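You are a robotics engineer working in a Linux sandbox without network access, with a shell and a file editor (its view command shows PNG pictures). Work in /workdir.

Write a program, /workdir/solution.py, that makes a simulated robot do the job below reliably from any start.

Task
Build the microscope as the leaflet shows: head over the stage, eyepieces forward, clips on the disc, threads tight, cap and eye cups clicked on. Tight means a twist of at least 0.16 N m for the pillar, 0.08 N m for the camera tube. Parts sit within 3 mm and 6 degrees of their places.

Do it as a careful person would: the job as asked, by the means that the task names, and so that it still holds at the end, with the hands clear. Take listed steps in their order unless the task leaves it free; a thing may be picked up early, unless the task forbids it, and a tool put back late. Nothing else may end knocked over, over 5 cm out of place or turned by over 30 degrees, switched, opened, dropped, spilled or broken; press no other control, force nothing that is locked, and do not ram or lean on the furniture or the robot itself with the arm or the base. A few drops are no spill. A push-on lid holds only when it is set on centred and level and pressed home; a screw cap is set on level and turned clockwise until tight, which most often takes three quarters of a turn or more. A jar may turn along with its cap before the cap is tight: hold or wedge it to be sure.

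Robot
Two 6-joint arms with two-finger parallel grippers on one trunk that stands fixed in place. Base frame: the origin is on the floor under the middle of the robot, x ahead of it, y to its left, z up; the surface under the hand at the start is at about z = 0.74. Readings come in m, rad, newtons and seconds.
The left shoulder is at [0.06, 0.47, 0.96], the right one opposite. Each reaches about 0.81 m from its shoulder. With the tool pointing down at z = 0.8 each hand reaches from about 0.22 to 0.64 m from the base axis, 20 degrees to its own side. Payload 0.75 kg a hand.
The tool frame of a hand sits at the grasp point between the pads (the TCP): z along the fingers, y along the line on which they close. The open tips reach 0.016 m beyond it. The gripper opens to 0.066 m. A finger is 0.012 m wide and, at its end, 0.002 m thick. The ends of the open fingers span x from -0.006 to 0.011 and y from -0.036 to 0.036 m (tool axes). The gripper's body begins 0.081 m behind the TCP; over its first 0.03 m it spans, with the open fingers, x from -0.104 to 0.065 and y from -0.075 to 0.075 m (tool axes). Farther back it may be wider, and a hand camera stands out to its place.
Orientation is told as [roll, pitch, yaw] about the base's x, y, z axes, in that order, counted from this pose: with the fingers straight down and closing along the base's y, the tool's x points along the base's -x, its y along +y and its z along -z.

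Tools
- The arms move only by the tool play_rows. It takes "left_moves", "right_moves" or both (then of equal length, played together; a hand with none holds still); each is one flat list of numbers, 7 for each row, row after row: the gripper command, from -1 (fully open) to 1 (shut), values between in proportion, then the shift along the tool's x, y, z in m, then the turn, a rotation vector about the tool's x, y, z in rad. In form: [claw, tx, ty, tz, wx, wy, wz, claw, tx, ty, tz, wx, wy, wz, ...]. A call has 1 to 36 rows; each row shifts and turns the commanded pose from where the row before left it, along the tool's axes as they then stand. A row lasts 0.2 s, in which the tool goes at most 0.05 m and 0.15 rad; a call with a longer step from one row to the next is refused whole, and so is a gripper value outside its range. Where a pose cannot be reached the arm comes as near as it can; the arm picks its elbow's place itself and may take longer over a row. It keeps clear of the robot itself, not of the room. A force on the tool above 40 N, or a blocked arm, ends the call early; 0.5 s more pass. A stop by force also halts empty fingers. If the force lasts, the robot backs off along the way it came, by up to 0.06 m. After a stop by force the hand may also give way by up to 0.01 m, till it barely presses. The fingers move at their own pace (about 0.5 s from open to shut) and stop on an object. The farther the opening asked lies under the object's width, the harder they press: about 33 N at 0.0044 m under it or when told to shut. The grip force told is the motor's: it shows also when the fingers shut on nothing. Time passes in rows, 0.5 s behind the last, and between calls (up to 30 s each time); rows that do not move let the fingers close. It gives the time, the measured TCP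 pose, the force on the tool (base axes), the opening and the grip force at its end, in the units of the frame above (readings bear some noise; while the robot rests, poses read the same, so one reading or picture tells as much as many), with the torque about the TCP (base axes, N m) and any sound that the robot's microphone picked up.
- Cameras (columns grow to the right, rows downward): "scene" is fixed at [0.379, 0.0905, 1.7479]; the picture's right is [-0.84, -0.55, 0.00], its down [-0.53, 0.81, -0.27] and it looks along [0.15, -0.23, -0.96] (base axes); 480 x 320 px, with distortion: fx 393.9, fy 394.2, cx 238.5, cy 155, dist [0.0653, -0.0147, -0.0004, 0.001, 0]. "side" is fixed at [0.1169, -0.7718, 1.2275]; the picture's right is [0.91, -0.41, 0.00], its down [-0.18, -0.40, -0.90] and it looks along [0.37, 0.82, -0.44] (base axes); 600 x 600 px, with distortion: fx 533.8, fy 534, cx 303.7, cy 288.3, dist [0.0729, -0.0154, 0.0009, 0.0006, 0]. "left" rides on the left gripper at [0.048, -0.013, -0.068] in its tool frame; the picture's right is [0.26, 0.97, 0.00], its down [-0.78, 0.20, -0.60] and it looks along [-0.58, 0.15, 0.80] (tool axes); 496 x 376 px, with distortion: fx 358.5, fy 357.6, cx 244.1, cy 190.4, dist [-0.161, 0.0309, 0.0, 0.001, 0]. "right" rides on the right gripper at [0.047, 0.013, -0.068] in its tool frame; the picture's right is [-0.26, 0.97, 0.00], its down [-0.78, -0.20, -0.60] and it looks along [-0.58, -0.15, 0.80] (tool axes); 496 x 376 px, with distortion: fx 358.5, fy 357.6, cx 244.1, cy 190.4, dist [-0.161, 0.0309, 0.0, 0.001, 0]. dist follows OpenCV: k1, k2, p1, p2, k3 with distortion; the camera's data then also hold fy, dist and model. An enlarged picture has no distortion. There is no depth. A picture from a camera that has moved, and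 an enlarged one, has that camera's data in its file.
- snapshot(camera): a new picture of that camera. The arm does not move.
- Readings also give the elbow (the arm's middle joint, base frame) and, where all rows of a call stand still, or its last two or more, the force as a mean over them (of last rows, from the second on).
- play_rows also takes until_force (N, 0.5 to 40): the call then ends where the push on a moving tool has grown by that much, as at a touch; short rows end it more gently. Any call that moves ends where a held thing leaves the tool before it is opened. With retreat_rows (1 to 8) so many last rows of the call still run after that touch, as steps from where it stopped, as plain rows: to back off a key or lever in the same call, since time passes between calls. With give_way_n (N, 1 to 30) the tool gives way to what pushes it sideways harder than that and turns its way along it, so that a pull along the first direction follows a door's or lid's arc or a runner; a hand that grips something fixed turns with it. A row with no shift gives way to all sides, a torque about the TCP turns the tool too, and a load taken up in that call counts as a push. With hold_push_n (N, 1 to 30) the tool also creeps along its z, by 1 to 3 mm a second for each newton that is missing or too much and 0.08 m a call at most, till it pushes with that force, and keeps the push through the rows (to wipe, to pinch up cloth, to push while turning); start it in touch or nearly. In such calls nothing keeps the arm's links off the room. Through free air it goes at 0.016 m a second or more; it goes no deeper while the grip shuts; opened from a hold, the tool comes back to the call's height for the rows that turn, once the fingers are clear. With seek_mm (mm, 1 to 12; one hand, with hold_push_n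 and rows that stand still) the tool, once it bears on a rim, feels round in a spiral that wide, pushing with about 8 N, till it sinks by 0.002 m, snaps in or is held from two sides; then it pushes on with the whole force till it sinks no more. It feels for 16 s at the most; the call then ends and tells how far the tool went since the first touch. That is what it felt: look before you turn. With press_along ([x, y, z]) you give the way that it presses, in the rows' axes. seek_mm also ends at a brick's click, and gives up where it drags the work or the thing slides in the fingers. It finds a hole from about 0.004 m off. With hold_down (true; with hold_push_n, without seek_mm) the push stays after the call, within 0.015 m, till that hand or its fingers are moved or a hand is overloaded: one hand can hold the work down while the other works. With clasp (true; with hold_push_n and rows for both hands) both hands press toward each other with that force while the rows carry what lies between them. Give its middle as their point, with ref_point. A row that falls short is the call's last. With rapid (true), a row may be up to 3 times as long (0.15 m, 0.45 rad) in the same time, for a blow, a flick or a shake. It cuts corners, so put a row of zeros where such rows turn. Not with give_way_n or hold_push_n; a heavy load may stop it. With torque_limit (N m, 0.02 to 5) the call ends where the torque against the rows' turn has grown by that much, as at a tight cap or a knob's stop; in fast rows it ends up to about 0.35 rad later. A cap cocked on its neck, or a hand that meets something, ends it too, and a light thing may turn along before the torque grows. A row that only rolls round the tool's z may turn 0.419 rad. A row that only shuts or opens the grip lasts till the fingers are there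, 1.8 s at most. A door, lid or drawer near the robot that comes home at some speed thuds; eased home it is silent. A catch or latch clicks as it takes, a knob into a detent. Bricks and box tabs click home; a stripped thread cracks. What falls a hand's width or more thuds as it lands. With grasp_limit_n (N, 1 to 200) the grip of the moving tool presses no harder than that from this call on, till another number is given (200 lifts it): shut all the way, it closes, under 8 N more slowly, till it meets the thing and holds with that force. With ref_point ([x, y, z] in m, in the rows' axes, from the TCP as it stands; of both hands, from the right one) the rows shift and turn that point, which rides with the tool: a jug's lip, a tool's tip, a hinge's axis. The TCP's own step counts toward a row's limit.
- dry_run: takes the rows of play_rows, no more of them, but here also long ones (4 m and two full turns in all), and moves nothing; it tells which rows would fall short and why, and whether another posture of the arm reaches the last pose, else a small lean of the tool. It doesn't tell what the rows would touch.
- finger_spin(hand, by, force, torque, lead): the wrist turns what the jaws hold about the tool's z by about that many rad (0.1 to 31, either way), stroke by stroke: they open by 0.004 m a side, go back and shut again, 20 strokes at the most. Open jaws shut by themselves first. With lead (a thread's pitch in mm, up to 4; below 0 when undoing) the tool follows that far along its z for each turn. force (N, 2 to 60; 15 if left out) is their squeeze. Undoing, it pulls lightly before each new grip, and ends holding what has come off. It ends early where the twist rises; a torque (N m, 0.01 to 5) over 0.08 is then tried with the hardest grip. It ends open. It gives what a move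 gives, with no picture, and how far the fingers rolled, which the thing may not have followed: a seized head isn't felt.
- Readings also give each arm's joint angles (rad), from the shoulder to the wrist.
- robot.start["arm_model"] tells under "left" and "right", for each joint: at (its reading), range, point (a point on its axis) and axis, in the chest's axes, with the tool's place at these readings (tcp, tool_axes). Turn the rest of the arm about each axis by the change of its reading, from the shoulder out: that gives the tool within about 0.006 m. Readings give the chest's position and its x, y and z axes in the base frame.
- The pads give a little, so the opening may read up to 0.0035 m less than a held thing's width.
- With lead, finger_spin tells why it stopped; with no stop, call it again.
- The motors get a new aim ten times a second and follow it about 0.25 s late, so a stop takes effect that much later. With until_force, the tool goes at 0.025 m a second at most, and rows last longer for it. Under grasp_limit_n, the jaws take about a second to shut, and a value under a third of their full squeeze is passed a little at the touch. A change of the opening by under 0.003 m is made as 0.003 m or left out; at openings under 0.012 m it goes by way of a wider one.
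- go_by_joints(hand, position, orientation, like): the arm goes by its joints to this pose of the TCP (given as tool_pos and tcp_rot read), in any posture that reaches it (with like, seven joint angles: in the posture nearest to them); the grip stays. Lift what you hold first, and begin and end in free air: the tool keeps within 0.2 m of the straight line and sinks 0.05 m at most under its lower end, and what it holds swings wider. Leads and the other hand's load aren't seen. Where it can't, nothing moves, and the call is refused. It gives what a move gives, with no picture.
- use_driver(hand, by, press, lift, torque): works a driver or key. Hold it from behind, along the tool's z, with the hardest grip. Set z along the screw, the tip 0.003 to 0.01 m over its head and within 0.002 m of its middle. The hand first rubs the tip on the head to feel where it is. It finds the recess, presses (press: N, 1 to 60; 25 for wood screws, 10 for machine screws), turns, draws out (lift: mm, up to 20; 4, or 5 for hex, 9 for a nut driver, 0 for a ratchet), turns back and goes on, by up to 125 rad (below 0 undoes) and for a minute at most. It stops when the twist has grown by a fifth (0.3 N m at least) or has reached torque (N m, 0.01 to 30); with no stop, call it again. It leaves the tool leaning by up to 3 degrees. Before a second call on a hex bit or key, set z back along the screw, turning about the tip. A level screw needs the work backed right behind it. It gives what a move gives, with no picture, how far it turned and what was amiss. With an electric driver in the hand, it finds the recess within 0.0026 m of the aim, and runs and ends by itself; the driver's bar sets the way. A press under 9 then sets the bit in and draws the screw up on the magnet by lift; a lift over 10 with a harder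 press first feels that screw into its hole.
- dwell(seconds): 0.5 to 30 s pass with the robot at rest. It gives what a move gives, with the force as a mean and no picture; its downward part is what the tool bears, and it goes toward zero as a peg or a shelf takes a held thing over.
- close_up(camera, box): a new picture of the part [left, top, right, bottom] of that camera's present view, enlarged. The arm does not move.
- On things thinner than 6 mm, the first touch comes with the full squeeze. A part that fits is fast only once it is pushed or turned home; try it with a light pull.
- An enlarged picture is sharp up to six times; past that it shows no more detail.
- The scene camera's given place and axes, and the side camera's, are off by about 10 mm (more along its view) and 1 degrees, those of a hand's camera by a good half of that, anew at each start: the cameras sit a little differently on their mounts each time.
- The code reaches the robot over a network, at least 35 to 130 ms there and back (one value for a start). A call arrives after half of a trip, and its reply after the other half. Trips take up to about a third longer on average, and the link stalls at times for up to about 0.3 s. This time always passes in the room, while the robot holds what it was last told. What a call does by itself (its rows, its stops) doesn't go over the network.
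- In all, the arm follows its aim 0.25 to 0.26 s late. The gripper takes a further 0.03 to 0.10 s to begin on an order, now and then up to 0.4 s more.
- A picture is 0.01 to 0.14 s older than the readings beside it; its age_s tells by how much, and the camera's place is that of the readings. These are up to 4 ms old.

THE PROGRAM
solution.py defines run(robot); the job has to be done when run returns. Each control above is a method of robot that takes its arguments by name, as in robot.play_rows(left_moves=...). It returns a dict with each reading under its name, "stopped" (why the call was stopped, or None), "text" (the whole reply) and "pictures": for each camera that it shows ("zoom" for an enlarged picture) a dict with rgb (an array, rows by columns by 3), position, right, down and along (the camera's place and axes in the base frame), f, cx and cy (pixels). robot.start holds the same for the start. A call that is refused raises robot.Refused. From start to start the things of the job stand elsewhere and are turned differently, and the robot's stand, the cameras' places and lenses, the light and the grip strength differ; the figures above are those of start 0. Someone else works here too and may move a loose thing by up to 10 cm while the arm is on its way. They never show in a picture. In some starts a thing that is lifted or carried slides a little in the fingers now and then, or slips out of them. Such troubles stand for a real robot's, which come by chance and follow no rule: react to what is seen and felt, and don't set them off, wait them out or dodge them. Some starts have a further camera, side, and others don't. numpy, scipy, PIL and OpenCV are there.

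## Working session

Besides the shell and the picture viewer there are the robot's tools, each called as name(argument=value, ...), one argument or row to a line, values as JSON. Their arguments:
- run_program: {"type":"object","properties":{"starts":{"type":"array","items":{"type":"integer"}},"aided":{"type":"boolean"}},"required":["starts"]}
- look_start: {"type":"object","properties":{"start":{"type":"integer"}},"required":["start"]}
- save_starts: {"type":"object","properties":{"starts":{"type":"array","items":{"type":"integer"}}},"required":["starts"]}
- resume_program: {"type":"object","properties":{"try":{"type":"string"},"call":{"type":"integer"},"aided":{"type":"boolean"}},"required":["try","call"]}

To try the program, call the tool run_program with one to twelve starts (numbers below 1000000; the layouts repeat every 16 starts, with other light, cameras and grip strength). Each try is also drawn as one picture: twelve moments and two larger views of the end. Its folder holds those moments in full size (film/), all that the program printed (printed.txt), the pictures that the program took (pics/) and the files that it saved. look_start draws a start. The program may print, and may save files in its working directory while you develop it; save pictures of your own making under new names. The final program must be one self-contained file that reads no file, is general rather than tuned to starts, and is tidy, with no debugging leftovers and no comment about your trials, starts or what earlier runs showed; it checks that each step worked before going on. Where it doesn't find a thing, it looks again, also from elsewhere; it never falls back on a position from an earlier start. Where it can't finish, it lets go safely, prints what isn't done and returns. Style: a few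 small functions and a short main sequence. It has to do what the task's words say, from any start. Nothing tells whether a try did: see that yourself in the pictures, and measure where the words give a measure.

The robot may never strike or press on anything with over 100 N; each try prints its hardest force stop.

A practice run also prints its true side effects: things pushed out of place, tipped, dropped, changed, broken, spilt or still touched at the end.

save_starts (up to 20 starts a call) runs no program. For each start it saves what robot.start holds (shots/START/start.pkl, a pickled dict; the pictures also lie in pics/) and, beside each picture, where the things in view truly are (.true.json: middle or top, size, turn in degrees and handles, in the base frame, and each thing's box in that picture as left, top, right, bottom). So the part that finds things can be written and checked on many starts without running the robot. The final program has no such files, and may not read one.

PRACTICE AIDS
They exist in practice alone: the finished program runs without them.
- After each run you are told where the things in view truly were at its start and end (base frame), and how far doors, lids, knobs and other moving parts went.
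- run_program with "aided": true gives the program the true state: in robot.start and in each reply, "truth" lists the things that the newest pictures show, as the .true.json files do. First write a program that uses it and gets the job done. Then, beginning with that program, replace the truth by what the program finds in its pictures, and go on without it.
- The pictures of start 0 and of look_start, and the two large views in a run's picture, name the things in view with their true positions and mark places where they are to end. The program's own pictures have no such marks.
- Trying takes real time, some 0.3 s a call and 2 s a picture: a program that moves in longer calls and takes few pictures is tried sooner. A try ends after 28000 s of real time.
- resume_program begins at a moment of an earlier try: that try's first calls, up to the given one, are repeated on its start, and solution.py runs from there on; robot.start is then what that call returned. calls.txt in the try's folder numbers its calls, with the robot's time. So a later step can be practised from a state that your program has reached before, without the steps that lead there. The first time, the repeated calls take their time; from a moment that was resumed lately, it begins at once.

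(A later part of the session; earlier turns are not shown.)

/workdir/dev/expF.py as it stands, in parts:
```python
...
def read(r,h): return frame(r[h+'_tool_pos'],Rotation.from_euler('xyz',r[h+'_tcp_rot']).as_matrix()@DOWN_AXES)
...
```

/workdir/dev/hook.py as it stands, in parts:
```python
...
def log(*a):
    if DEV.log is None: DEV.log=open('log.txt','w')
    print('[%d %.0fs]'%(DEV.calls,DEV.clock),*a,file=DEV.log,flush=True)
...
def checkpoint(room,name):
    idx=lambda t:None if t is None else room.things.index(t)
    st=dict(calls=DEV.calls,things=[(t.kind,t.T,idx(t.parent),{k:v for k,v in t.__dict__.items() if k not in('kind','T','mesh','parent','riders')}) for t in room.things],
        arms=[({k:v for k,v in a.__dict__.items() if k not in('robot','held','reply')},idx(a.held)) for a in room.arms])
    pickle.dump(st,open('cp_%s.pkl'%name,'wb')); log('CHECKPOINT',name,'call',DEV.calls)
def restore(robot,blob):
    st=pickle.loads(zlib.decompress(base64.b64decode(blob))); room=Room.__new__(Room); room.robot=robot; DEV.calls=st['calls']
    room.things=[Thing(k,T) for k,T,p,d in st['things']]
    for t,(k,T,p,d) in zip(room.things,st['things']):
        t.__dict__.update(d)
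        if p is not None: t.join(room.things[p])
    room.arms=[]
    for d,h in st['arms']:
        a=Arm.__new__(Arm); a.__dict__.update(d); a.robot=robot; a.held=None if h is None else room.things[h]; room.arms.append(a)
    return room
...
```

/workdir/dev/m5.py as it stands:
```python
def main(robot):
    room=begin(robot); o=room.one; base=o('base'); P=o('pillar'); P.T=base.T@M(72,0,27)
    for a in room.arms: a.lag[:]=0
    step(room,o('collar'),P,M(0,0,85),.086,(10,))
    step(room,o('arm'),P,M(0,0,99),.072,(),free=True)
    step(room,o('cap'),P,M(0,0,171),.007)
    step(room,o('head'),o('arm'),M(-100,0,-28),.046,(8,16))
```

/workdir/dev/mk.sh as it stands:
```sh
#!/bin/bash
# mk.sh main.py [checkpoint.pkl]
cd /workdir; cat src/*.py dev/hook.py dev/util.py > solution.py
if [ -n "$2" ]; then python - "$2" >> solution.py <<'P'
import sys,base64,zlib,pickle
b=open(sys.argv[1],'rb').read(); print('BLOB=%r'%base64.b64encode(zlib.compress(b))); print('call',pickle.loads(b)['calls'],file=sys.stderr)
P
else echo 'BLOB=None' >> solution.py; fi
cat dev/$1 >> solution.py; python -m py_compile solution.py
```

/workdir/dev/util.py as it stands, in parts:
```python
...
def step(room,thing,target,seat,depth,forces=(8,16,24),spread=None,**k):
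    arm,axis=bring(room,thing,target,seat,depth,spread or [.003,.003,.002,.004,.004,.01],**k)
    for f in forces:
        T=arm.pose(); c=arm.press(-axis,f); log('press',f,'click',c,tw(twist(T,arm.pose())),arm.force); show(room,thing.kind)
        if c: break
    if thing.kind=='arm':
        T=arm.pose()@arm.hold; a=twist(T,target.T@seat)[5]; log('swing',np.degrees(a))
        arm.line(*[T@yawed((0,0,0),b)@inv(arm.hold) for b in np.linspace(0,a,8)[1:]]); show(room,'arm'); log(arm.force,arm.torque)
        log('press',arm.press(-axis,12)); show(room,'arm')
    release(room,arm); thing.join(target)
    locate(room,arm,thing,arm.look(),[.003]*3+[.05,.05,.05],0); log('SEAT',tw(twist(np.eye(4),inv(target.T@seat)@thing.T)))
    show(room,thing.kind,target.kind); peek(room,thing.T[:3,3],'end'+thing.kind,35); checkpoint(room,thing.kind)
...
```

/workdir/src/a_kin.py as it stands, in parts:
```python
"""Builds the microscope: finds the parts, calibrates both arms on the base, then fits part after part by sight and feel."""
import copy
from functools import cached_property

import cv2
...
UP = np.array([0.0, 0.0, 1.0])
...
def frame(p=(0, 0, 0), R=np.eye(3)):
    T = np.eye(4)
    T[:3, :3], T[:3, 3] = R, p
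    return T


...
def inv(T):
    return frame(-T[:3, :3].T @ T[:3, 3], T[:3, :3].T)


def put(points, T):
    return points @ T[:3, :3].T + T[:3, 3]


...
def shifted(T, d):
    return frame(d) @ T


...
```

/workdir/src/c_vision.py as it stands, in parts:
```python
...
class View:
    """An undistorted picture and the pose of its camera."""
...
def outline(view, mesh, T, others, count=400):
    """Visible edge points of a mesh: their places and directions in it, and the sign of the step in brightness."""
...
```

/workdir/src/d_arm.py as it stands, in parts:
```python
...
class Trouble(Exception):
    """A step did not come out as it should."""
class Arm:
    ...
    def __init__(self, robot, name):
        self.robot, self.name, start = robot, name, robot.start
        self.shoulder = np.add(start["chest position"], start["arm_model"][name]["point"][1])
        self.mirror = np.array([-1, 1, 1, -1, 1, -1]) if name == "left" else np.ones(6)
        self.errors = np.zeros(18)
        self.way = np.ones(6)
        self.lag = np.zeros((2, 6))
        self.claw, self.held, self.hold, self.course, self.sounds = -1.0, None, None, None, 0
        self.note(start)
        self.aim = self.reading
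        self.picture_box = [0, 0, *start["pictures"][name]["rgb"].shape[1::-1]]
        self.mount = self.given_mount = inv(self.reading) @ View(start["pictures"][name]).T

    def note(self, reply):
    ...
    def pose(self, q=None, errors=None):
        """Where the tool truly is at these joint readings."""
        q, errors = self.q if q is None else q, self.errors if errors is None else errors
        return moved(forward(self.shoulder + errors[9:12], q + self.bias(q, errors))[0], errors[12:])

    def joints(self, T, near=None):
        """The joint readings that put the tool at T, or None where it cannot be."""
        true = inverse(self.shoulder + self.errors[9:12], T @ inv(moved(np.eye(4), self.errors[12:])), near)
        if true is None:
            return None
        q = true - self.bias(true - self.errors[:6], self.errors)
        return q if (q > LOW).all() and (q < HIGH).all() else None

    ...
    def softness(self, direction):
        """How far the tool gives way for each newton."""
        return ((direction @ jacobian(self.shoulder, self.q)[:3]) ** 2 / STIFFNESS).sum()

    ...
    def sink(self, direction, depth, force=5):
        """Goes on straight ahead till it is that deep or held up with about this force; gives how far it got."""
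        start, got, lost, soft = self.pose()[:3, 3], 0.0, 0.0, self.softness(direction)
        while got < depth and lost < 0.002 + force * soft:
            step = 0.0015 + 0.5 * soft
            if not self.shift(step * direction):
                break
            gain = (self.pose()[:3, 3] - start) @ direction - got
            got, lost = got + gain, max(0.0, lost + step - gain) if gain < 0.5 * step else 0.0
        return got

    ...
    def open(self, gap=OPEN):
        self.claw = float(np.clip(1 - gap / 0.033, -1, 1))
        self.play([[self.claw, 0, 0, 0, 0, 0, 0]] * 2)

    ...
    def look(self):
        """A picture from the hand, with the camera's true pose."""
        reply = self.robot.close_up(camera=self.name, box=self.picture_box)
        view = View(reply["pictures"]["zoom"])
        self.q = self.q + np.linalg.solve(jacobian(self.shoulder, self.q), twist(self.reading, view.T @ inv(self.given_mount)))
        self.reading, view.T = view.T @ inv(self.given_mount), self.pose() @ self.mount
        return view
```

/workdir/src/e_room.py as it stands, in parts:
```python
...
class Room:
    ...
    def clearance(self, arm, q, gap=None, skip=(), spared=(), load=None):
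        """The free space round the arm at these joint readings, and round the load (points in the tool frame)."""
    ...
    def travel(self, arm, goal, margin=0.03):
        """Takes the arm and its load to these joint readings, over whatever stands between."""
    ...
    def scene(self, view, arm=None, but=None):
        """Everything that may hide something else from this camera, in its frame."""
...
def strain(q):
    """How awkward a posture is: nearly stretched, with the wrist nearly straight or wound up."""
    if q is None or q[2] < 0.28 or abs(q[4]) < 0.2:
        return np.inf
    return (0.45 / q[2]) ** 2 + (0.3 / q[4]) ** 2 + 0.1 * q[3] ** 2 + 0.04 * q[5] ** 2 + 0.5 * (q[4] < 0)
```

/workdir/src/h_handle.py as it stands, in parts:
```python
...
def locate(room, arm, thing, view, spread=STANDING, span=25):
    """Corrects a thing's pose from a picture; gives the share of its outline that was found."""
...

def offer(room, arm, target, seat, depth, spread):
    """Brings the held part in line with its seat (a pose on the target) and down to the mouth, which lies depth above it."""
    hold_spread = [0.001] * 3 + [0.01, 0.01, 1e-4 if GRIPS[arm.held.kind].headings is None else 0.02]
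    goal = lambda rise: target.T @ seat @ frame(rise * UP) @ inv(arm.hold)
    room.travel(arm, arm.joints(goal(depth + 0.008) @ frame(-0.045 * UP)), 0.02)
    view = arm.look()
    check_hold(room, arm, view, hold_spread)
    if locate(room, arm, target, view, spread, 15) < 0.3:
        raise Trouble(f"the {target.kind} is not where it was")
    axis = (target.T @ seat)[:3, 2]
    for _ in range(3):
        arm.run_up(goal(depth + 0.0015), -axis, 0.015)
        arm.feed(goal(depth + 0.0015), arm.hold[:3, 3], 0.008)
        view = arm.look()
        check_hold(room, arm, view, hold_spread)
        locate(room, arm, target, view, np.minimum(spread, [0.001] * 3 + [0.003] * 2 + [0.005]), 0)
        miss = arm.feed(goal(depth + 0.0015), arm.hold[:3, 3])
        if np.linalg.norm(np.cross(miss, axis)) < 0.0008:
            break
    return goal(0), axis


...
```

resume_program(
  try="019_start4",
  call=192,
  aided=true,
)

```text
start 4: the program crashed; ended at 410 s after 95 calls; force stops 0; side effects: scope arm is still touched; picture: runs/023_start4/film.png
truly, at the start (base frame, m): microscope base middle [0.507, -0.052, 0.759], turned -94.0 degrees; stage disc middle [0.266, 0.066, 0.744], turned -88.0 degrees; stage clip middle [0.339, 0.054, 0.759], turned 174.0 degrees; stage clip middle [0.335, 0.008, 0.759], turned 174.0 degrees; stop collar middle [0.266, -0.06, 0.747], turned -91.0 degrees; focus arm middle [0.532, -0.208, 0.766], turned -76.0 degrees; microscope head middle [0.523, 0.112, 0.8], turned -93.0 degrees; eyepiece middle [0.345, -0.051, 0.765], turned -96.0 degrees; eyepiece middle [0.339, -0.111, 0.765], turned -96.0 degrees; microscope camera middle [0.656, -0.223, 0.767], turned -93.0 degrees; pillar middle [0.661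, 0.095, 0.837], turned -53.0 degrees; pillar cap middle [0.359, -0.184, 0.748], turned -83.0 degrees; eye cup middle [0.239, -0.165, 0.748], turned -67.0 degrees; eye cup middle [0.253, -0.246, 0.748], turned -98.0 degrees; camera tube middle [0.367, -0.259, 0.762], turned -97.0 degrees; eyepiece rest middle [0.347, -0.031, 0.748], turned -96.0 degrees
truly, at the end (base frame, m): microscope base middle [0.508, -0.052, 0.759], turned -94.0 degrees; stage disc middle [0.266, 0.066, 0.744], turned -88.0 degrees; stage clip middle [0.339, 0.054, 0.759], turned 174.0 degrees; stage clip middle [0.335, 0.008, 0.759], turned 174.0 degrees; stop collar middle [0.58, -0.057, 0.859], turned 101.0 degrees; focus arm middle [0.509, -0.09, 1.006], turned -65.0 degrees; microscope head middle [0.523, 0.112, 0.8], turned -93.0 degrees; eyepiece middle [0.345, -0.051, 0.765], turned -96.0 degrees; eyepiece middle [0.339, -0.111, 0.765], turned -96.0 degrees; microscope camera middle [0.656, -0.223, 0.767], turned -93.0 degrees; pillar middle [0.58, -0.057, 0.856], turned -27.0 degrees; pillar cap middle [0.359, -0.184, 0.748], turned -83.0 degrees; eye cup middle [0.239, -0.165, 0.748], turned -67.0 degrees; eye cup middle [0.253, -0.246, 0.748], turned -98.0 degrees; camera tube middle [0.367, -0.259, 0.762], turned -97.0 degrees; camera rest middle [0.656, -0.223, 0.75], turned -93.0 degrees
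Traceback (most recent call last):
  File "solution.py", line 1019, in run
    try: main(robot)
         ~~~~^^^^^^^
  File "solution.py", line 1125, in main
    step(room,o('arm'),P,M(0,0,99),.072,(),free=True)
    ~~~~^^^^^^^^^^^^^^^^^^^^^^^^^^^^^^^^^^^^^^^^^^^^^
  File "solution.py", line 1102, in step
    arm,axis=bring(room,thing,target,seat,depth,spread or [.003,.003,.002,.004,.004,.01],**k)
             ~~~~~^^^^^^^^^^^^^^^^^^^^^^^^^^^^^^^^^^^^^^^^^^^^^^^^^^^^^^^^^^^^^^^^^^^^^^^^^^^
  File "solution.py", line 1070, in bring
    goal,axis=offer(room,arm,target,seat,depth,spread)
              ~~~~~^^^^^^^^^^^^^^^^^^^^^^^^^^^^^^^^^^^
  File "solution.py", line 915, in offer
    raise Trouble(f"the {target.kind} is not where it was")
<run_path>.Trouble: the pillar is not where it was
```

```bash
cd /workdir; d=$(ls -d runs/* | tail -1); cat $d/log.txt | cut -c1-150
```

```text
[193 0s] plan collar right tilt 30.0 q [57. 66. 56. 15. 79. 38.] [  43.   59.   46.  -16.   44. -156.] cpu 0.8
[196 323s]  locate collar v0 q0.79 [-1.4 -2.  -0.4 -0.   0.   0. ] at [264.6 -62.  739.6]
[197 326s]  run_up off [ 0.7  0.8 -3.7] F [ 4.2  4.8 -1.5]
[198 326s]  locate collar v1 q0.78 [-0.3  0.1  0.2  0.  -0.  -0. ] at [264.3 -61.9 739.8]
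[208 334s]  feed 9 miss [0.9 0.9 0.9] [0.2 0.3 0.7] F [ 3.5  4.8 -2.4]
[211 339s]  hold collar v2 q0.79 [ 0.8  0.2 -0.6  0.1  0.4  0. ] gap 36.1
[211 339s] lifted F [ 4.   5.  -2.5] [ 0.05 -0.03 -0.03] lag [ 0.02 -0.15 -0.14  0.   -0.06  0.    0.    0.23  0.14  0.   -0.01  0.  ]
[213 339s]   TRUE collar [267. -59. 767.] yaw -1.0 tilt 0 z [0.767, 0.782]
[216 350s]  hold collar v3 q0.85 [ 0.  -0.  -0.  -0.  -0.1 -0. ] gap 36.1
[216 350s]  locate pillar v3 q0.86 [ 0.1  1.9 -0.  -0.   0.   0. ] at [579.9 -56.9 767.5]
[217 352s]  run_up off [-0.1 -1.1 -2.7] F [7.8 6.7 0. ]
[219 354s]  feed 2 miss [-3.4  0.7 -8. ] [-0.1 -0.3  0.6] F [6.8 7.4 1.7]
[220 354s]  hold collar v4 q0.81 [ 0.  -0.   0.  -0.1 -0.   0. ] gap 36.1
[220 354s]  locate pillar v4 q0.78 [-0.2  0.4 -0.1 -0.  -0.  -0. ] at [579.7 -56.5 767.3]
[228 360s]  feed 8 miss [0.4 0.1 2.4] [ 0.  -0.3  0.8] F [7.3 6.1 0.4]
[231 360s]   TRUE collar [579. -56. 937.] yaw 190.0 tilt 1 z [0.937, 0.952]
[231 360s]   TRUE pillar [580. -57. 767.] yaw 63.0 tilt 0 z [0.767, 0.945]
[240 368s]  sink 9 of 16.0 got 17.3 [  0.7  -0.9 -17.3   0.3  -0.6  -0.3] F [ 5.6  4.9 -0.1]
[241 370s]  down [ 0.4 -0.5 46.  -0.4 -0.  -0.3] [-0.4 -0.8  2. ] [-0.08  0.06 -0.05]
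[242 371s]  down [ 0.3 -0.5 23.2 -0.4 -0.  -0.4] [-0.2 -0.5  2.1] [-0.06  0.08 -0.02]
[243 372s]  down [ 0.6 -0.8  1.7 -0.4  0.4 -0.4] [ 0.9 -0.7  2.6] [-0.13  0.08 -0.05]
[253 380s]  sink 10 of 10.0 got 10.6 [  4.3   2.2 -10.6   1.2  -1.6  -0.2] F [ 0.7 -0.7 10. ]
[255 380s]   TRUE collar [580. -57. 852.] yaw 190.0 tilt 0 z [0.852, 0.866]
[255 380s]   TRUE pillar [580. -57. 767.] yaw 63.0 tilt 0 z [0.767, 0.945]
[258 384s] press 10 click False [ 0.1 -0.1 -5.9 -0.1 -0.1  0.1] [ 2.7  1.7 11.2]
[260 384s]   TRUE collar [580. -57. 852.] yaw 191.0 tilt 0 z [0.852, 0.867]
[263 388s]  locate collar v5 q0.41 [-1.6 -0.2  0.   0.2 -0.5 -0. ] at [583.5 -55.2 837.6]
[263 388s] SEAT [  3.7   1.6 -14.7   0.5  -1.9  29.4]
[265 388s]   TRUE collar [580. -57. 852.] yaw 191.0 tilt 0 z [0.852, 0.866]
[265 388s]   TRUE pillar [580. -57. 767.] yaw 63.0 tilt 0 z [0.767, 0.945]
[266 388s] CHECKPOINT collar call 266
[266 388s] plan arm right tilt 30.0 q [  34.   53.   76.  -27.   22. -141.] [  44.   56.   42.  -15.   50. -157.] cpu 0.4
[269 392s]  locate arm v6 q0.79 [ 1.8 -0.8 -0.4 -0.   0.   0.7] at [ 587.7 -195.4  739.6]
[270 395s]  run_up off [-1.6  1.  -2.6] F [-3.7 -2.  -0.5]
[271 395s]  locate arm v7 q0.76 [-0.1  0.1  0.4 -0.1 -0.  -0.1] at [ 587.6 -195.2  740. ]
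[280 402s]  feed 8 miss [-0.1  0.4  0.2] [-0.3 -0.1  0. ] F [-4.4 -2.8  1.2]
[283 406s]  hold arm v8 q0.75 [-0.3 -0.1  0.1  0.1 -0.  -0. ] gap 39.8
[283 406s] lifted F [-0.5  0.6 -5.2] [ 0.06 -0.11  0.06] lag [ 0.01 -0.02 -0.02  0.   -0.06  0.    0.02  0.2   0.29  0.   -0.14  0.  ]
[285 406s]   TRUE arm [ 586.3 -194.5  764. ] yaw 14.0 tilt 0 z [0.764, 0.817]
[287 410s]  hold arm v9 q0.70 [-0.   0.1  0.   0.1  0.  -0. ] gap 39.8
[287 410s]  locate pillar v9 q0.00 [0. 0. 0. 0. 0. 0.] at [579.7 -56.5 767.3]
```

```bash
cd /workdir; python - <<'E'
s=open('src/d_arm.py').read()
s=s.replace('''        start, got, lost, soft = self.pose()[:3, 3], 0.0, 0.0, self.softness(direction)
        while got < depth and lost < 0.002 + force * soft:
''','''        start, got, lost, soft = self.pose()[:3, 3], 0.0, 0.0, self.softness(direction)
        free = min(self.force @ direction, 0)
        while got < depth and lost < 0.002 + force * soft and self.force @ direction > free - force - 1:
''')
s=s.replace('''        self.mount = self.given_mount = inv(self.reading) @ View(start["pictures"][name]).T
''','''        self.last_view = View(start["pictures"][name])
        self.mount = self.given_mount = inv(self.reading) @ self.last_view.T
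''').replace('''self.pose() @ self.mount
        return view
''','''self.pose() @ self.mount
        self.last_view = view
        return view
''')
open('src/d_arm.py','w').write(s)
s=open('src/h_handle.py').read()
s=s.replace('''def offer(''','''def best_sight(room, arm, pose, target, mouth):
    """A posture near the tool pose from which the hand's load leaves most of the target's mouth in sight."""
    view, found = copy.copy(arm.last_view), []
    load = None if arm.held is None else put(arm.held.mesh.coarse, arm.hold)
    for step in itertools.product((0, -0.04, 0.04), (0, -0.045, 0.045), (-0.02, -0.05)):
        q = arm.joints(shifted(pose @ frame(step), max(0, 0.005 - (pose[:3, :3] @ step)[2]) * UP))
        if strain(q) < 4 and room.clearance(arm, q, load=load) > 0.008:
            view.T = arm.pose(q) @ arm.mount
            seen = put(outline(view, target.mesh, inv(view.T) @ target.T, room.scene(view, arm, target), 2000)[0], target.T)
            found.append((np.exp(-np.linalg.norm(seen - mouth, axis=1) / 0.04).sum() * (1 - 4 * np.linalg.norm(step)), q))
    if not found:
        raise Trouble(f"the {target.kind} cannot be looked at")
    return max(found, key=lambda sight: sight[0])[1]


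def offer(''')
s=s.replace("room.travel(arm, arm.joints(goal(depth + 0.008) @ frame(-0.045 * UP)), 0.02)","room.travel(arm, best_sight(room, arm, goal(depth + 0.012), target, put(depth * UP, target.T @ seat)), 0.02)")
s=s.replace("    for _ in range(3):\n        arm.run_up","    room.travel(arm, arm.joints(goal(depth + 0.028)) if arm.joints(goal(depth + 0.028)) is not None else arm.joints(goal(depth + 0.015)), 0.01)\n    for _ in range(3):\n        arm.run_up")
open('src/h_handle.py','w').write(s)
s=open('src/a_kin.py').read().replace("import copy\n","import copy\nimport itertools\n"); open('src/a_kin.py','w').write(s)
s=open('dev/hook.py').read().replace("('robot','held','reply')","('robot','held','reply','last_view')").replace("a.robot=robot; a.held","a.robot=robot; a.last_view=View(dict(right=[1,0,0],down=[0,1,0],along=[0,0,1],position=[0,0,0],f=310,cx=247.5,cy=187,rgb=np.zeros((375,496,3),np.uint8))); a.held"); open('dev/hook.py','w').write(s)
s=open('dev/util.py').read()
s=s.replace("    locate(room,arm,thing,arm.look(),[.003]*3+[.05,.05,.05],0); log('SEAT'","    thing.T=target.T@seat; locate(room,arm,thing,arm.look(),[.003]*3+[.02,.02,.05],0); log('SEAT'")
open('dev/util.py','w').write(s)
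E
sed -i "s/M(0,0,85),.086,(10,))/M(0,0,85),.086,())/" dev/m5.py
dev/mk.sh m5.py runs/019_start4/cp_screwed.pkl
```

```text
call 192
```

resume_program(
  try="019_start4",
  call=192,
  aided=true,
)

```text
start 4: the program crashed; ended at 427 s after 120 calls; force stops 0; side effects: scope arm is still touched; picture: runs/024_start4/film.png
truly, at the start (base frame, m): microscope base middle [0.507, -0.052, 0.759], turned -94.0 degrees; stage disc middle [0.266, 0.066, 0.744], turned -88.0 degrees; stage clip middle [0.339, 0.054, 0.759], turned 174.0 degrees; stage clip middle [0.335, 0.008, 0.759], turned 174.0 degrees; stop collar middle [0.266, -0.06, 0.747], turned -91.0 degrees; focus arm middle [0.532, -0.208, 0.766], turned -76.0 degrees; microscope head middle [0.523, 0.112, 0.8], turned -93.0 degrees; eyepiece middle [0.345, -0.051, 0.765], turned -96.0 degrees; eyepiece middle [0.339, -0.111, 0.765], turned -96.0 degrees; microscope camera middle [0.656, -0.223, 0.767], turned -93.0 degrees; pillar middle [0.661, 0.095, 0.837], turned -53.0 degrees; pillar cap middle [0.359, -0.184, 0.748], turned -83.0 degrees; eye cup middle [0.239, -0.165, 0.748], turned -67.0 degrees; eye cup middle [0.253, -0.246, 0.748], turned -98.0 degrees; camera tube middle [0.367, -0.259, 0.762], turned -97.0 degrees; eyepiece rest middle [0.347, -0.031, 0.748], turned -96.0 degrees
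truly, at the end (base frame, m): microscope base middle [0.508, -0.052, 0.759], turned -94.0 degrees; stage disc middle [0.266, 0.066, 0.744], turned -88.0 degrees; stage clip middle [0.339, 0.054, 0.759], turned 174.0 degrees; stage clip middle [0.335, 0.008, 0.759], turned 174.0 degrees; stop collar middle [0.58, -0.057, 0.859], turned 99.0 degrees; focus arm middle [0.529, -0.08, 0.959], turned -65.0 degrees; microscope head middle [0.523, 0.112, 0.8], turned -93.0 degrees; eyepiece middle [0.345, -0.051, 0.765], turned -96.0 degrees; eyepiece middle [0.339, -0.111, 0.765], turned -96.0 degrees; microscope camera middle [0.656, -0.223, 0.767], turned -93.0 degrees; pillar middle [0.58, -0.057, 0.856], turned -27.0 degrees; pillar cap middle [0.359, -0.184, 0.748], turned -83.0 degrees; eye cup middle [0.239, -0.165, 0.748], turned -67.0 degrees; eye cup middle [0.253, -0.246, 0.748], turned -98.0 degrees; camera tube middle [0.367, -0.259, 0.762], turned -97.0 degrees; camera rest middle [0.656, -0.223, 0.75], turned -93.0 degrees
Traceback (most recent call last):
  File "solution.py", line 1039, in run
    try: main(robot)
         ~~~~^^^^^^^
  File "solution.py", line 1145, in main
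    step(room,o('arm'),P,M(0,0,99),.072,(),free=True)
    ~~~~^^^^^^^^^^^^^^^^^^^^^^^^^^^^^^^^^^^^^^^^^^^^^
  File "solution.py", line 1128, in step
    arm.line(*[T@yawed((0,0,0),b)@inv(arm.hold) for b in np.linspace(0,a,8)[1:]]); show(room,'arm'); log(arm.force,arm.torque)
    ~~~~~~~~^^^^^^^^^^^^^^^^^^^^^^^^^^^^^^^^^^^^^^^^^^^^^^^^^^^^^^^^^^^^^^^^^^^^^
  File "solution.py", line 494, in line
    raise Trouble(f"a place is out of the {self.name} arm's reach")
<run_path>.Trouble: a place is out of the right arm's reach
```

```bash
cd /workdir; d=$(ls -d runs/* | tail -1); cat $d/log.txt | cut -c1-150 | sed -n '/plan arm/,$p'
```

```text
[267 388s] plan arm right tilt 30.0 q [  34.   53.   76.  -27.   22. -141.] [  44.   57.   42.  -15.   50. -157.] cpu 0.4
[270 393s]  locate arm v7 q0.78 [ 1.7 -0.4 -0.3 -0.   0.   0.6] at [ 587.6 -195.   739.7]
[271 395s]  run_up off [ 0.1 -0.2 -3.5] F [-3.7 -2.2  0.9]
[272 395s]  locate arm v8 q0.75 [ 0.1 -0.4  0.  -0.1 -0.   0. ] at [ 587.8 -195.4  739.7]
[281 403s]  feed 8 miss [0.8 0.3 0.3] [-0.3 -0.4  0.1] F [-3.7 -2.3  1.1]
[284 407s]  hold arm v9 q0.75 [-0.9 -0.2 -0.  -0.   0.2  0.2] gap 39.8
[284 407s] lifted F [-0.1  0.2 -6.1] [ 0.07 -0.14  0.01] lag [-0.01  0.04  0.06  0.   -0.11  0.    0.02  0.14  0.29  0.   -0.09  0.  ]
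[286 407s]   TRUE arm [ 585.3 -194.5  762. ] yaw 14.0 tilt 1 z [0.762, 0.816]
[288 412s]  hold arm v10 q0.67 [-0.   0.1  0.   0.2  0.  -0. ] gap 39.8
[288 412s]  locate pillar v10 q0.81 [ 0.1 -0.2  0.2  0.   0.  -0. ] at [580.2 -57.  767.2]
[290 415s]  run_up off [-0.5 -0.8 -7.5] F [ 8.4  7.4 -2.3]
[290 415s]  feed 0 miss [-5.5  1.4 -7.4] [ 0.4 -0.4  0.4] F [ 8.4  7.4 -2.3]
[291 415s]  hold arm v11 q0.72 [-0.   0.   0.1  0.1  0.  -0. ] gap 39.8
[291 415s]  locate pillar v11 q0.00 [0. 0. 0. 0. 0. 0.] at [580.2 -57.  767.2]
[298 420s]  feed 7 miss [-0.6 -0.1 -0.3] [ 0.4 -0.5  0.7] F [ 7.5  8.2 -1.7]
[301 420s]   TRUE arm [580.8 -56.3 938. ] yaw 25.0 tilt 1 z [0.938, 0.992]
[301 420s]   TRUE pillar [580. -57. 767.] yaw 63.0 tilt 0 z [0.767, 0.945]
[309 427s]  sink 8 of 16.0 got 4.8 [-1.  -1.4 -4.8  0.9 -1.1 -0.5] F [2.9 4.  3.8]
[311 427s]   TRUE arm [579.8 -56.3 932. ] yaw 25.0 tilt 1 z [0.932, 0.986]
[311 427s]   TRUE pillar [580. -57. 767.] yaw 63.0 tilt 0 z [0.767, 0.945]
[312 427s] swing -28.869461167255533
```

```bash
cd /workdir; ls; wc -l src/*.py dev/*.py; cat src/a_kin.py src/b_shapes.py
```

```text
__pycache__
dev
pics
runs
shots
solution.py
src
start0
t1.py
   102 src/a_kin.py
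   126 src/b_shapes.py
   137 src/c_vision.py
   207 src/d_arm.py
   140 src/e_room.py
    79 src/f_calib.py
   164 src/h_handle.py
    19 dev/ba.py
    23 dev/ba1.py
    69 dev/ba2.py
    59 dev/ba3.py
    39 dev/cover.py
    14 dev/draw.py
    20 dev/err1.py
    24 dev/err2.py
    29 dev/expB.py
    24 dev/expC.py
    31 dev/expD.py
    33 dev/expE.py
    14 dev/expF.py
    42 dev/fing.py
    12 dev/fric.py
    59 dev/geo.py
    85 dev/hook.py
    39 dev/kin.py
     2 dev/lib.py
    21 dev/m1.py
     7 dev/m2.py
    21 dev/m3.py
    32 dev/m4.py
     7 dev/m5.py
    23 dev/mg.py
    13 dev/mh.py
    20 dev/mont.py
     8 dev/plot.py
    59 dev/t.py
     5 dev/tr.py
     7 dev/truth.py
    99 dev/util.py
   130 dev/vis.py
  2044 total
"""Builds the microscope: finds the parts, calibrates both arms on the base, then fits part after part by sight and feel."""
import copy
import itertools
from functools import cached_property

import cv2
import numpy as np
from scipy.optimize import least_squares
from scipy.spatial import cKDTree
from scipy.spatial.transform import Rotation

# ---------------------------------------------------------------- poses and arm geometry

UP = np.array([0.0, 0.0, 1.0])
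DOWN_AXES = np.diag([-1.0, 1.0, -1.0])
UPPER, FORE, HAND, KINK = 0.30594, 0.3, 0.1998, 0.1965
LOW = np.array([-3.0, -1.55, 0.12, -3.0, -1.78, -3.0])
HIGH = np.array([3.0, 1.38, 2.85, 3.0, 2.15, 3.0])


def frame(p=(0, 0, 0), R=np.eye(3)):
    T = np.eye(4)
    T[:3, :3], T[:3, 3] = R, p
    return T


def rot(v):
    return cv2.Rodrigues(np.array(v, float))[0]


def turn_of(R):
    return Rotation.from_matrix(R).as_rotvec()


def inv(T):
    return frame(-T[:3, :3].T @ T[:3, 3], T[:3, :3].T)


def put(points, T):
    return points @ T[:3, :3].T + T[:3, 3]


def twist(A, B):
    """The shift and turn from pose A to pose B in the axes that both are given in."""
    return np.r_[B[:3, 3] - A[:3, 3], turn_of(B[:3, :3] @ A[:3, :3].T)]


def moved(T, d):
    return T @ frame(d[:3], rot(d[3:]))


def shifted(T, d):
    return frame(d) @ T


def yawed(p, yaw=0.0):
    return frame(p, rot([0, 0, yaw]))


def tool(p, heading, tilt, roll=0.0):
    """A tool pose with the fingers tilted from straight down toward the heading."""
    return frame(p, rot([0, 0, heading]) @ rot([0, -tilt, 0]) @ DOWN_AXES @ rot([0, 0, roll]))


def forward(shoulder, q):
    """Tool pose, joint axes and joint places for heading, lift, elbow and the three wrist angles."""
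    R, p, axes, places = np.eye(3), shoulder, [], []
    for k, length, a in zip((2, 1, 1, 2, 1, 2), (0, UPPER, FORE, 0, 0, HAND), q):
        axes.append(R[:, k])
        places.append(p)
        R = R @ rot(np.eye(3)[k] * a)
        p = p + R[:, 2] * length
    return frame(p, R), np.array(axes), np.array(places)


def jacobian(shoulder, q):
    T, axes, places = forward(shoulder, q)
    return np.vstack([np.cross(axes, T[:3, 3] - places).T, axes.T])


def weight(shoulder, q):
    """The moment of the arm's own weight about each joint."""
    T, axes, at = forward(shoulder, q)
    links = [(1, 0.8, at[1] + at[2]), (3, 0.8, at[2] + at[4]), (5, 1.0, at[4] + T[:3, 3])]
    return sum((np.cross(mid / 2 - at, -9.8 * mass * UP) * axes).sum(1) * (np.arange(6) <= last)
               for last, mass, mid in links)


def inverse(shoulder, T, near=None):
    """Joint angles for a tool pose: the wrist posture nearest to the given one, or None out of reach."""
    w = T[:3, 3] - HAND * T[:3, 2] - shoulder
    c = (w @ w - UPPER ** 2 - FORE ** 2) / (2 * UPPER * FORE)
    if abs(c) >= 1:
        return None
    bend = np.arccos(c)
    heading = np.arctan2(w[1], w[0])
    lift = np.arctan2(np.hypot(w[0], w[1]), w[2]) - np.arctan2(FORE * np.sin(bend), UPPER + FORE * c)
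    R = (rot([0, 0, heading]) @ rot([0, lift + bend, 0])).T @ T[:3, :3]
    wrist = np.array([np.arctan2(R[1, 2], R[0, 2]), np.arccos(np.clip(R[2, 2], -1, 1)), np.arctan2(R[2, 1], -R[2, 0])])
    near = np.zeros(3) if near is None else near[3:]
    both = [near + (a - near + np.pi) % (2 * np.pi) - np.pi for a in (wrist, wrist * [1, -1, 1] + [np.pi, 0, np.pi])]
    return np.r_[heading, lift, bend, min(both, key=lambda a: abs(a - near).sum())]


# ---------------------------------------------------------------- shapes (sizes in mm)

BLACK, GREY, RED, STEEL, WHITE = 0.05, 0.15, 0.35, 0.6, 0.9


class Mesh:
    """Quads and their edges, joined from solids that are given as stacks of rings."""

    def __init__(self, *solids):
        v, f, e, side, tone = [], [], [], [], []
        for rings, shade in solids:
            K, N, _ = rings.shape
            k, n = np.meshgrid(np.arange(K), np.arange(N), indexing="ij")
            first = sum(map(len, v))
            ids = lambda *steps: first + np.stack([(k + a) % K * N + (n + b) % N for a, b in steps], -1).reshape(K * N, -1)
            v.append(rings.reshape(-1, 3) / 1000)
            f.append(ids((0, 0), (0, 1), (1, 1), (1, 0)))
            e += [ids((0, 0), (0, 1)), ids((0, 0), (1, 0))]
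            side += [ids((0, 0), (-1, 0)), ids((0, 0), (0, -1))]
            tone.append(np.repeat(np.broadcast_to(shade, K), N))
        self.v, self.f, e, side, self.tone = map(np.concatenate, (v, f, e, side, tone))
        quad = self.v[self.f]
        n = np.cross(quad[:, 2] - quad[:, 0], quad[:, 3] - quad[:, 1])
        self.n = n / (np.linalg.norm(n, axis=1, keepdims=True) + 1e-18)
        real = np.linalg.norm(self.v[e[:, 0]] - self.v[e[:, 1]], axis=1) > 1e-5
        self.e, self.side = e[real], side[real]
        a, b = self.side.T
        self.crease = ((self.n[a] * self.n[b]).sum(1) < 0.85) | (self.tone[a] != self.tone[b])
        self.middle = (self.v.min(0) + self.v.max(0)) / 2

    def cloud(self, spacing):
        """Points spread over the surface."""
        points = []
        for a, b, c, d in self.v[self.f]:
            u, w = (np.linspace(0, 1, 2 + int(np.linalg.norm(side, axis=1).max() / spacing))
                    for side in ([b - a, c - d], [d - a, c - b]))
            near, far = a + np.outer(u, b - a), d + np.outer(u, c - d)
            points.append((near + w[:, None, None] * (far - near)).reshape(-1, 3))
        points = np.concatenate(points)
        return points[np.unique(np.rint(points / spacing), axis=0, return_index=True)[1]]

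    @cached_property
    def tree(self):
        return cKDTree(self.cloud(0.003))

    @cached_property
    def coarse(self):
        return self.cloud(0.012)


def at(x=0, y=0, z=0, turn=(0, 0, 0)):
    return frame((x, y, z), rot(np.radians(turn)))


def lathe(profile, tone, place=np.eye(4), n=48):
    r, z = np.array(profile, float).T
    a = np.arange(n) * 2 * np.pi / n
    return put(np.stack([np.outer(r, np.cos(a)), np.outer(r, np.sin(a)), np.outer(z, np.ones(n))], -1), place), tone


def rod(r, z0, z1, bevel=0):
    return [(0, z0), (r, z0), *([(r, z1 - bevel)] if bevel else []), (r - bevel, z1), (0, z1)]


def ring(bore, r, z0, z1, funnel=0, bevel=0):
    return [(bore, z0), *rod(r, z0, z1, bevel)[1:-1], (bore + funnel, z1), *([(bore, z1 - funnel)] if funnel else [])]


def loft(sections, tone, place=np.eye(4)):
    ends = [[np.mean(s, 0)] * len(s) for s in (sections[0], sections[-1])]
    return put(np.array([ends[0], *sections, ends[1]], float), place), tone


def plate(x0, x1, y, z, corner):
    a = np.radians(np.arange(4)[:, None] * 90 + np.linspace(0, 90, 6)).ravel()
    hubs = [[x1 - corner, y - corner], [x0 + corner, y - corner], [x0 + corner, corner - y], [x1 - corner, corner - y]]
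    return np.c_[np.repeat(hubs, 6, 0) + corner * np.c_[np.cos(a), np.sin(a)], np.full(24, z)]


def slab(x0, x1, y, z0, z1, corner, tone, below=0, above=0):
    """A box with round corners, and with its lower and upper edges rounded by these radii."""
    arc = lambda r: [(r - r * np.cos(a), r - r * np.sin(a)) for a in np.radians([0, 30, 60, 90])[:4 if r else 1]]
    levels = [(d, z0 + h) for d, h in arc(below)[::-1]] + [(d, z1 - h) for d, h in arc(above)]
    return loft([plate(x0 + d, x1 - d, y - d, z, corner - d) for d, z in levels], tone)


def fingers(gap):
    """Both fingers in the tool frame, for an opening in m."""
    g = gap * 500
    section = lambda x0, x1, i, o0, o1, z, s: [(x1, s * (g + i), z), (x1, s * (g + o1), z), (x0, s * (g + o0), z), (x0, s * (g + i), z)][::s]
    return Mesh(*[loft([section(-23, 15, 5.3, 18.5, 23.5, -34, s), section(-5, 5, 0, 1.6, 1.6, 16, s)], BLACK) for s in (1, -1)])


def ocular(side):
    """The mouth of one of the head's two slanted tubes."""
    return at(-43.2, 30 * side, 111.6, (0, -30, 0))


SHAPES = {
    "base": Mesh(slab(-105, 105, 75, 0, 22, 16, WHITE, 2.5, 2.5), lathe(ring(28.6, 32.4, 22, 23.8), BLACK, at(-28)),
                 *[lathe(ring(3.5, 7.8, 22, 30.2, 1.5, 0.8), STEEL, at(-28, y), 24) for y in (54, -54)],
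                 lathe(rod(18.4, 22, 24.8), WHITE, at(71.8), 32), lathe(rod(4.8, 24.8, 39, 1), STEEL, at(71.8), 24)),
    "disc": Mesh(lathe(rod(28, 0.5, 8.3), WHITE)),
    "clip": Mesh(lathe(rod(2.5, 0, 8), STEEL, n=16), lathe(rod(6.5, 9, 21.7, 1), STEEL, n=24), slab(-4, 38, 4.5, 8, 9, 0.2, STEEL)),
    "pillar": Mesh(lathe([(0, 0), (14, 0), (14, 84.7), (11, 84.7), (11, 168), (9.1, 171), (5.8, 171), (5.8, 177.3), (5.2, 178), (0, 178)], STEEL)),
    "collar": Mesh(lathe(ring(11.5, 19, 0, 14, 1.2), BLACK)),
    "arm": Mesh(slab(-20.1, 20.1, 20.1, 0, 52, 5.5, WHITE), lathe(rod(12.1, 52, 52.1), GREY, n=32),
                slab(-54, -20, 17.1, 0, 46, 2.7, WHITE, 0, 2.5), slab(-71, -53, 14, 0, 17.5, 1, WHITE),
                lathe(ring(25.5, 32, 0, 17.8, 2), WHITE, at(-100.2)),
                *[lathe(rod(15.7, 22, 36, 1.5), BLACK, at(-36.1, 0, 26, (90 * s, 0, 0)), 24) for s in (1, -1)]),
    "cap": Mesh(lathe(rod(13, 0, 16, 3), BLACK)),
    "head": Mesh(lathe([(0, 0), (23.3, 0), (24.8, 1.5), (24.8, 45.7), (0, 45.7)], BLACK), slab(-32, 33.4, 28.6, 45.7, 87.7, 11, WHITE, 2.7, 2.7),
                 lathe(rod(15, 87.7, 90.5), BLACK, at(15.8), 32), lathe(rod(10.5, 90.5, 98.6, 1), STEEL, at(15.8), 32),
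                 *[lathe(ring(11.9, 15, -22, 0, 1.2, 0.5), BLACK, ocular(s), 32) for s in (1, -1)],
                 *[lathe([(0, -54), (17.7, -54), (18, -27), (15, -22), (0, -22)], [WHITE] * 3 + [GREY] * 2, ocular(s), 32) for s in (1, -1)]),
    "tube": Mesh(lathe([(0, 0), (15.1, 0), (15.1, 42.5), (14.6, 44), (13.2, 44), (12, 42.7), (12, 22), (0, 22)], STEEL)),
    "camera": Mesh(lathe([(0, 0), (11.5, 0), (11.5, 20), (20, 20), (20, 48), (18, 50), (9, 50), (0, 50)], [BLACK] * 2 + [RED] * 4 + [BLACK] * 2)),
    "eyepiece": Mesh(lathe([(0, 0), (11.5, 0), (11.5, 19), (14.9, 19), (14.9, 35), (12, 35), (12, 42), (11, 43), (9, 43), (0, 43)],
                           [STEEL] * 2 + [BLACK] * 6 + [GREY] * 2)),
    "cup": Mesh(lathe([(12.4, 0), (15.8, 0), (15.8, 7.5), (18, 9.3), (18, 16.9), (15.9, 16.9), (13.5, 14.6), (13.5, 9.1), (12.4, 9.1)], BLACK)),
    "rest": Mesh(slab(-24, 24, 104, 0, 16, 3.5, GREY)),
    "cradle": Mesh(lathe(ring(12, 24, 0, 19.5), GREY)),
    "foot": Mesh(lathe(rod(34, 0, 7.5), GREY)),
}
```

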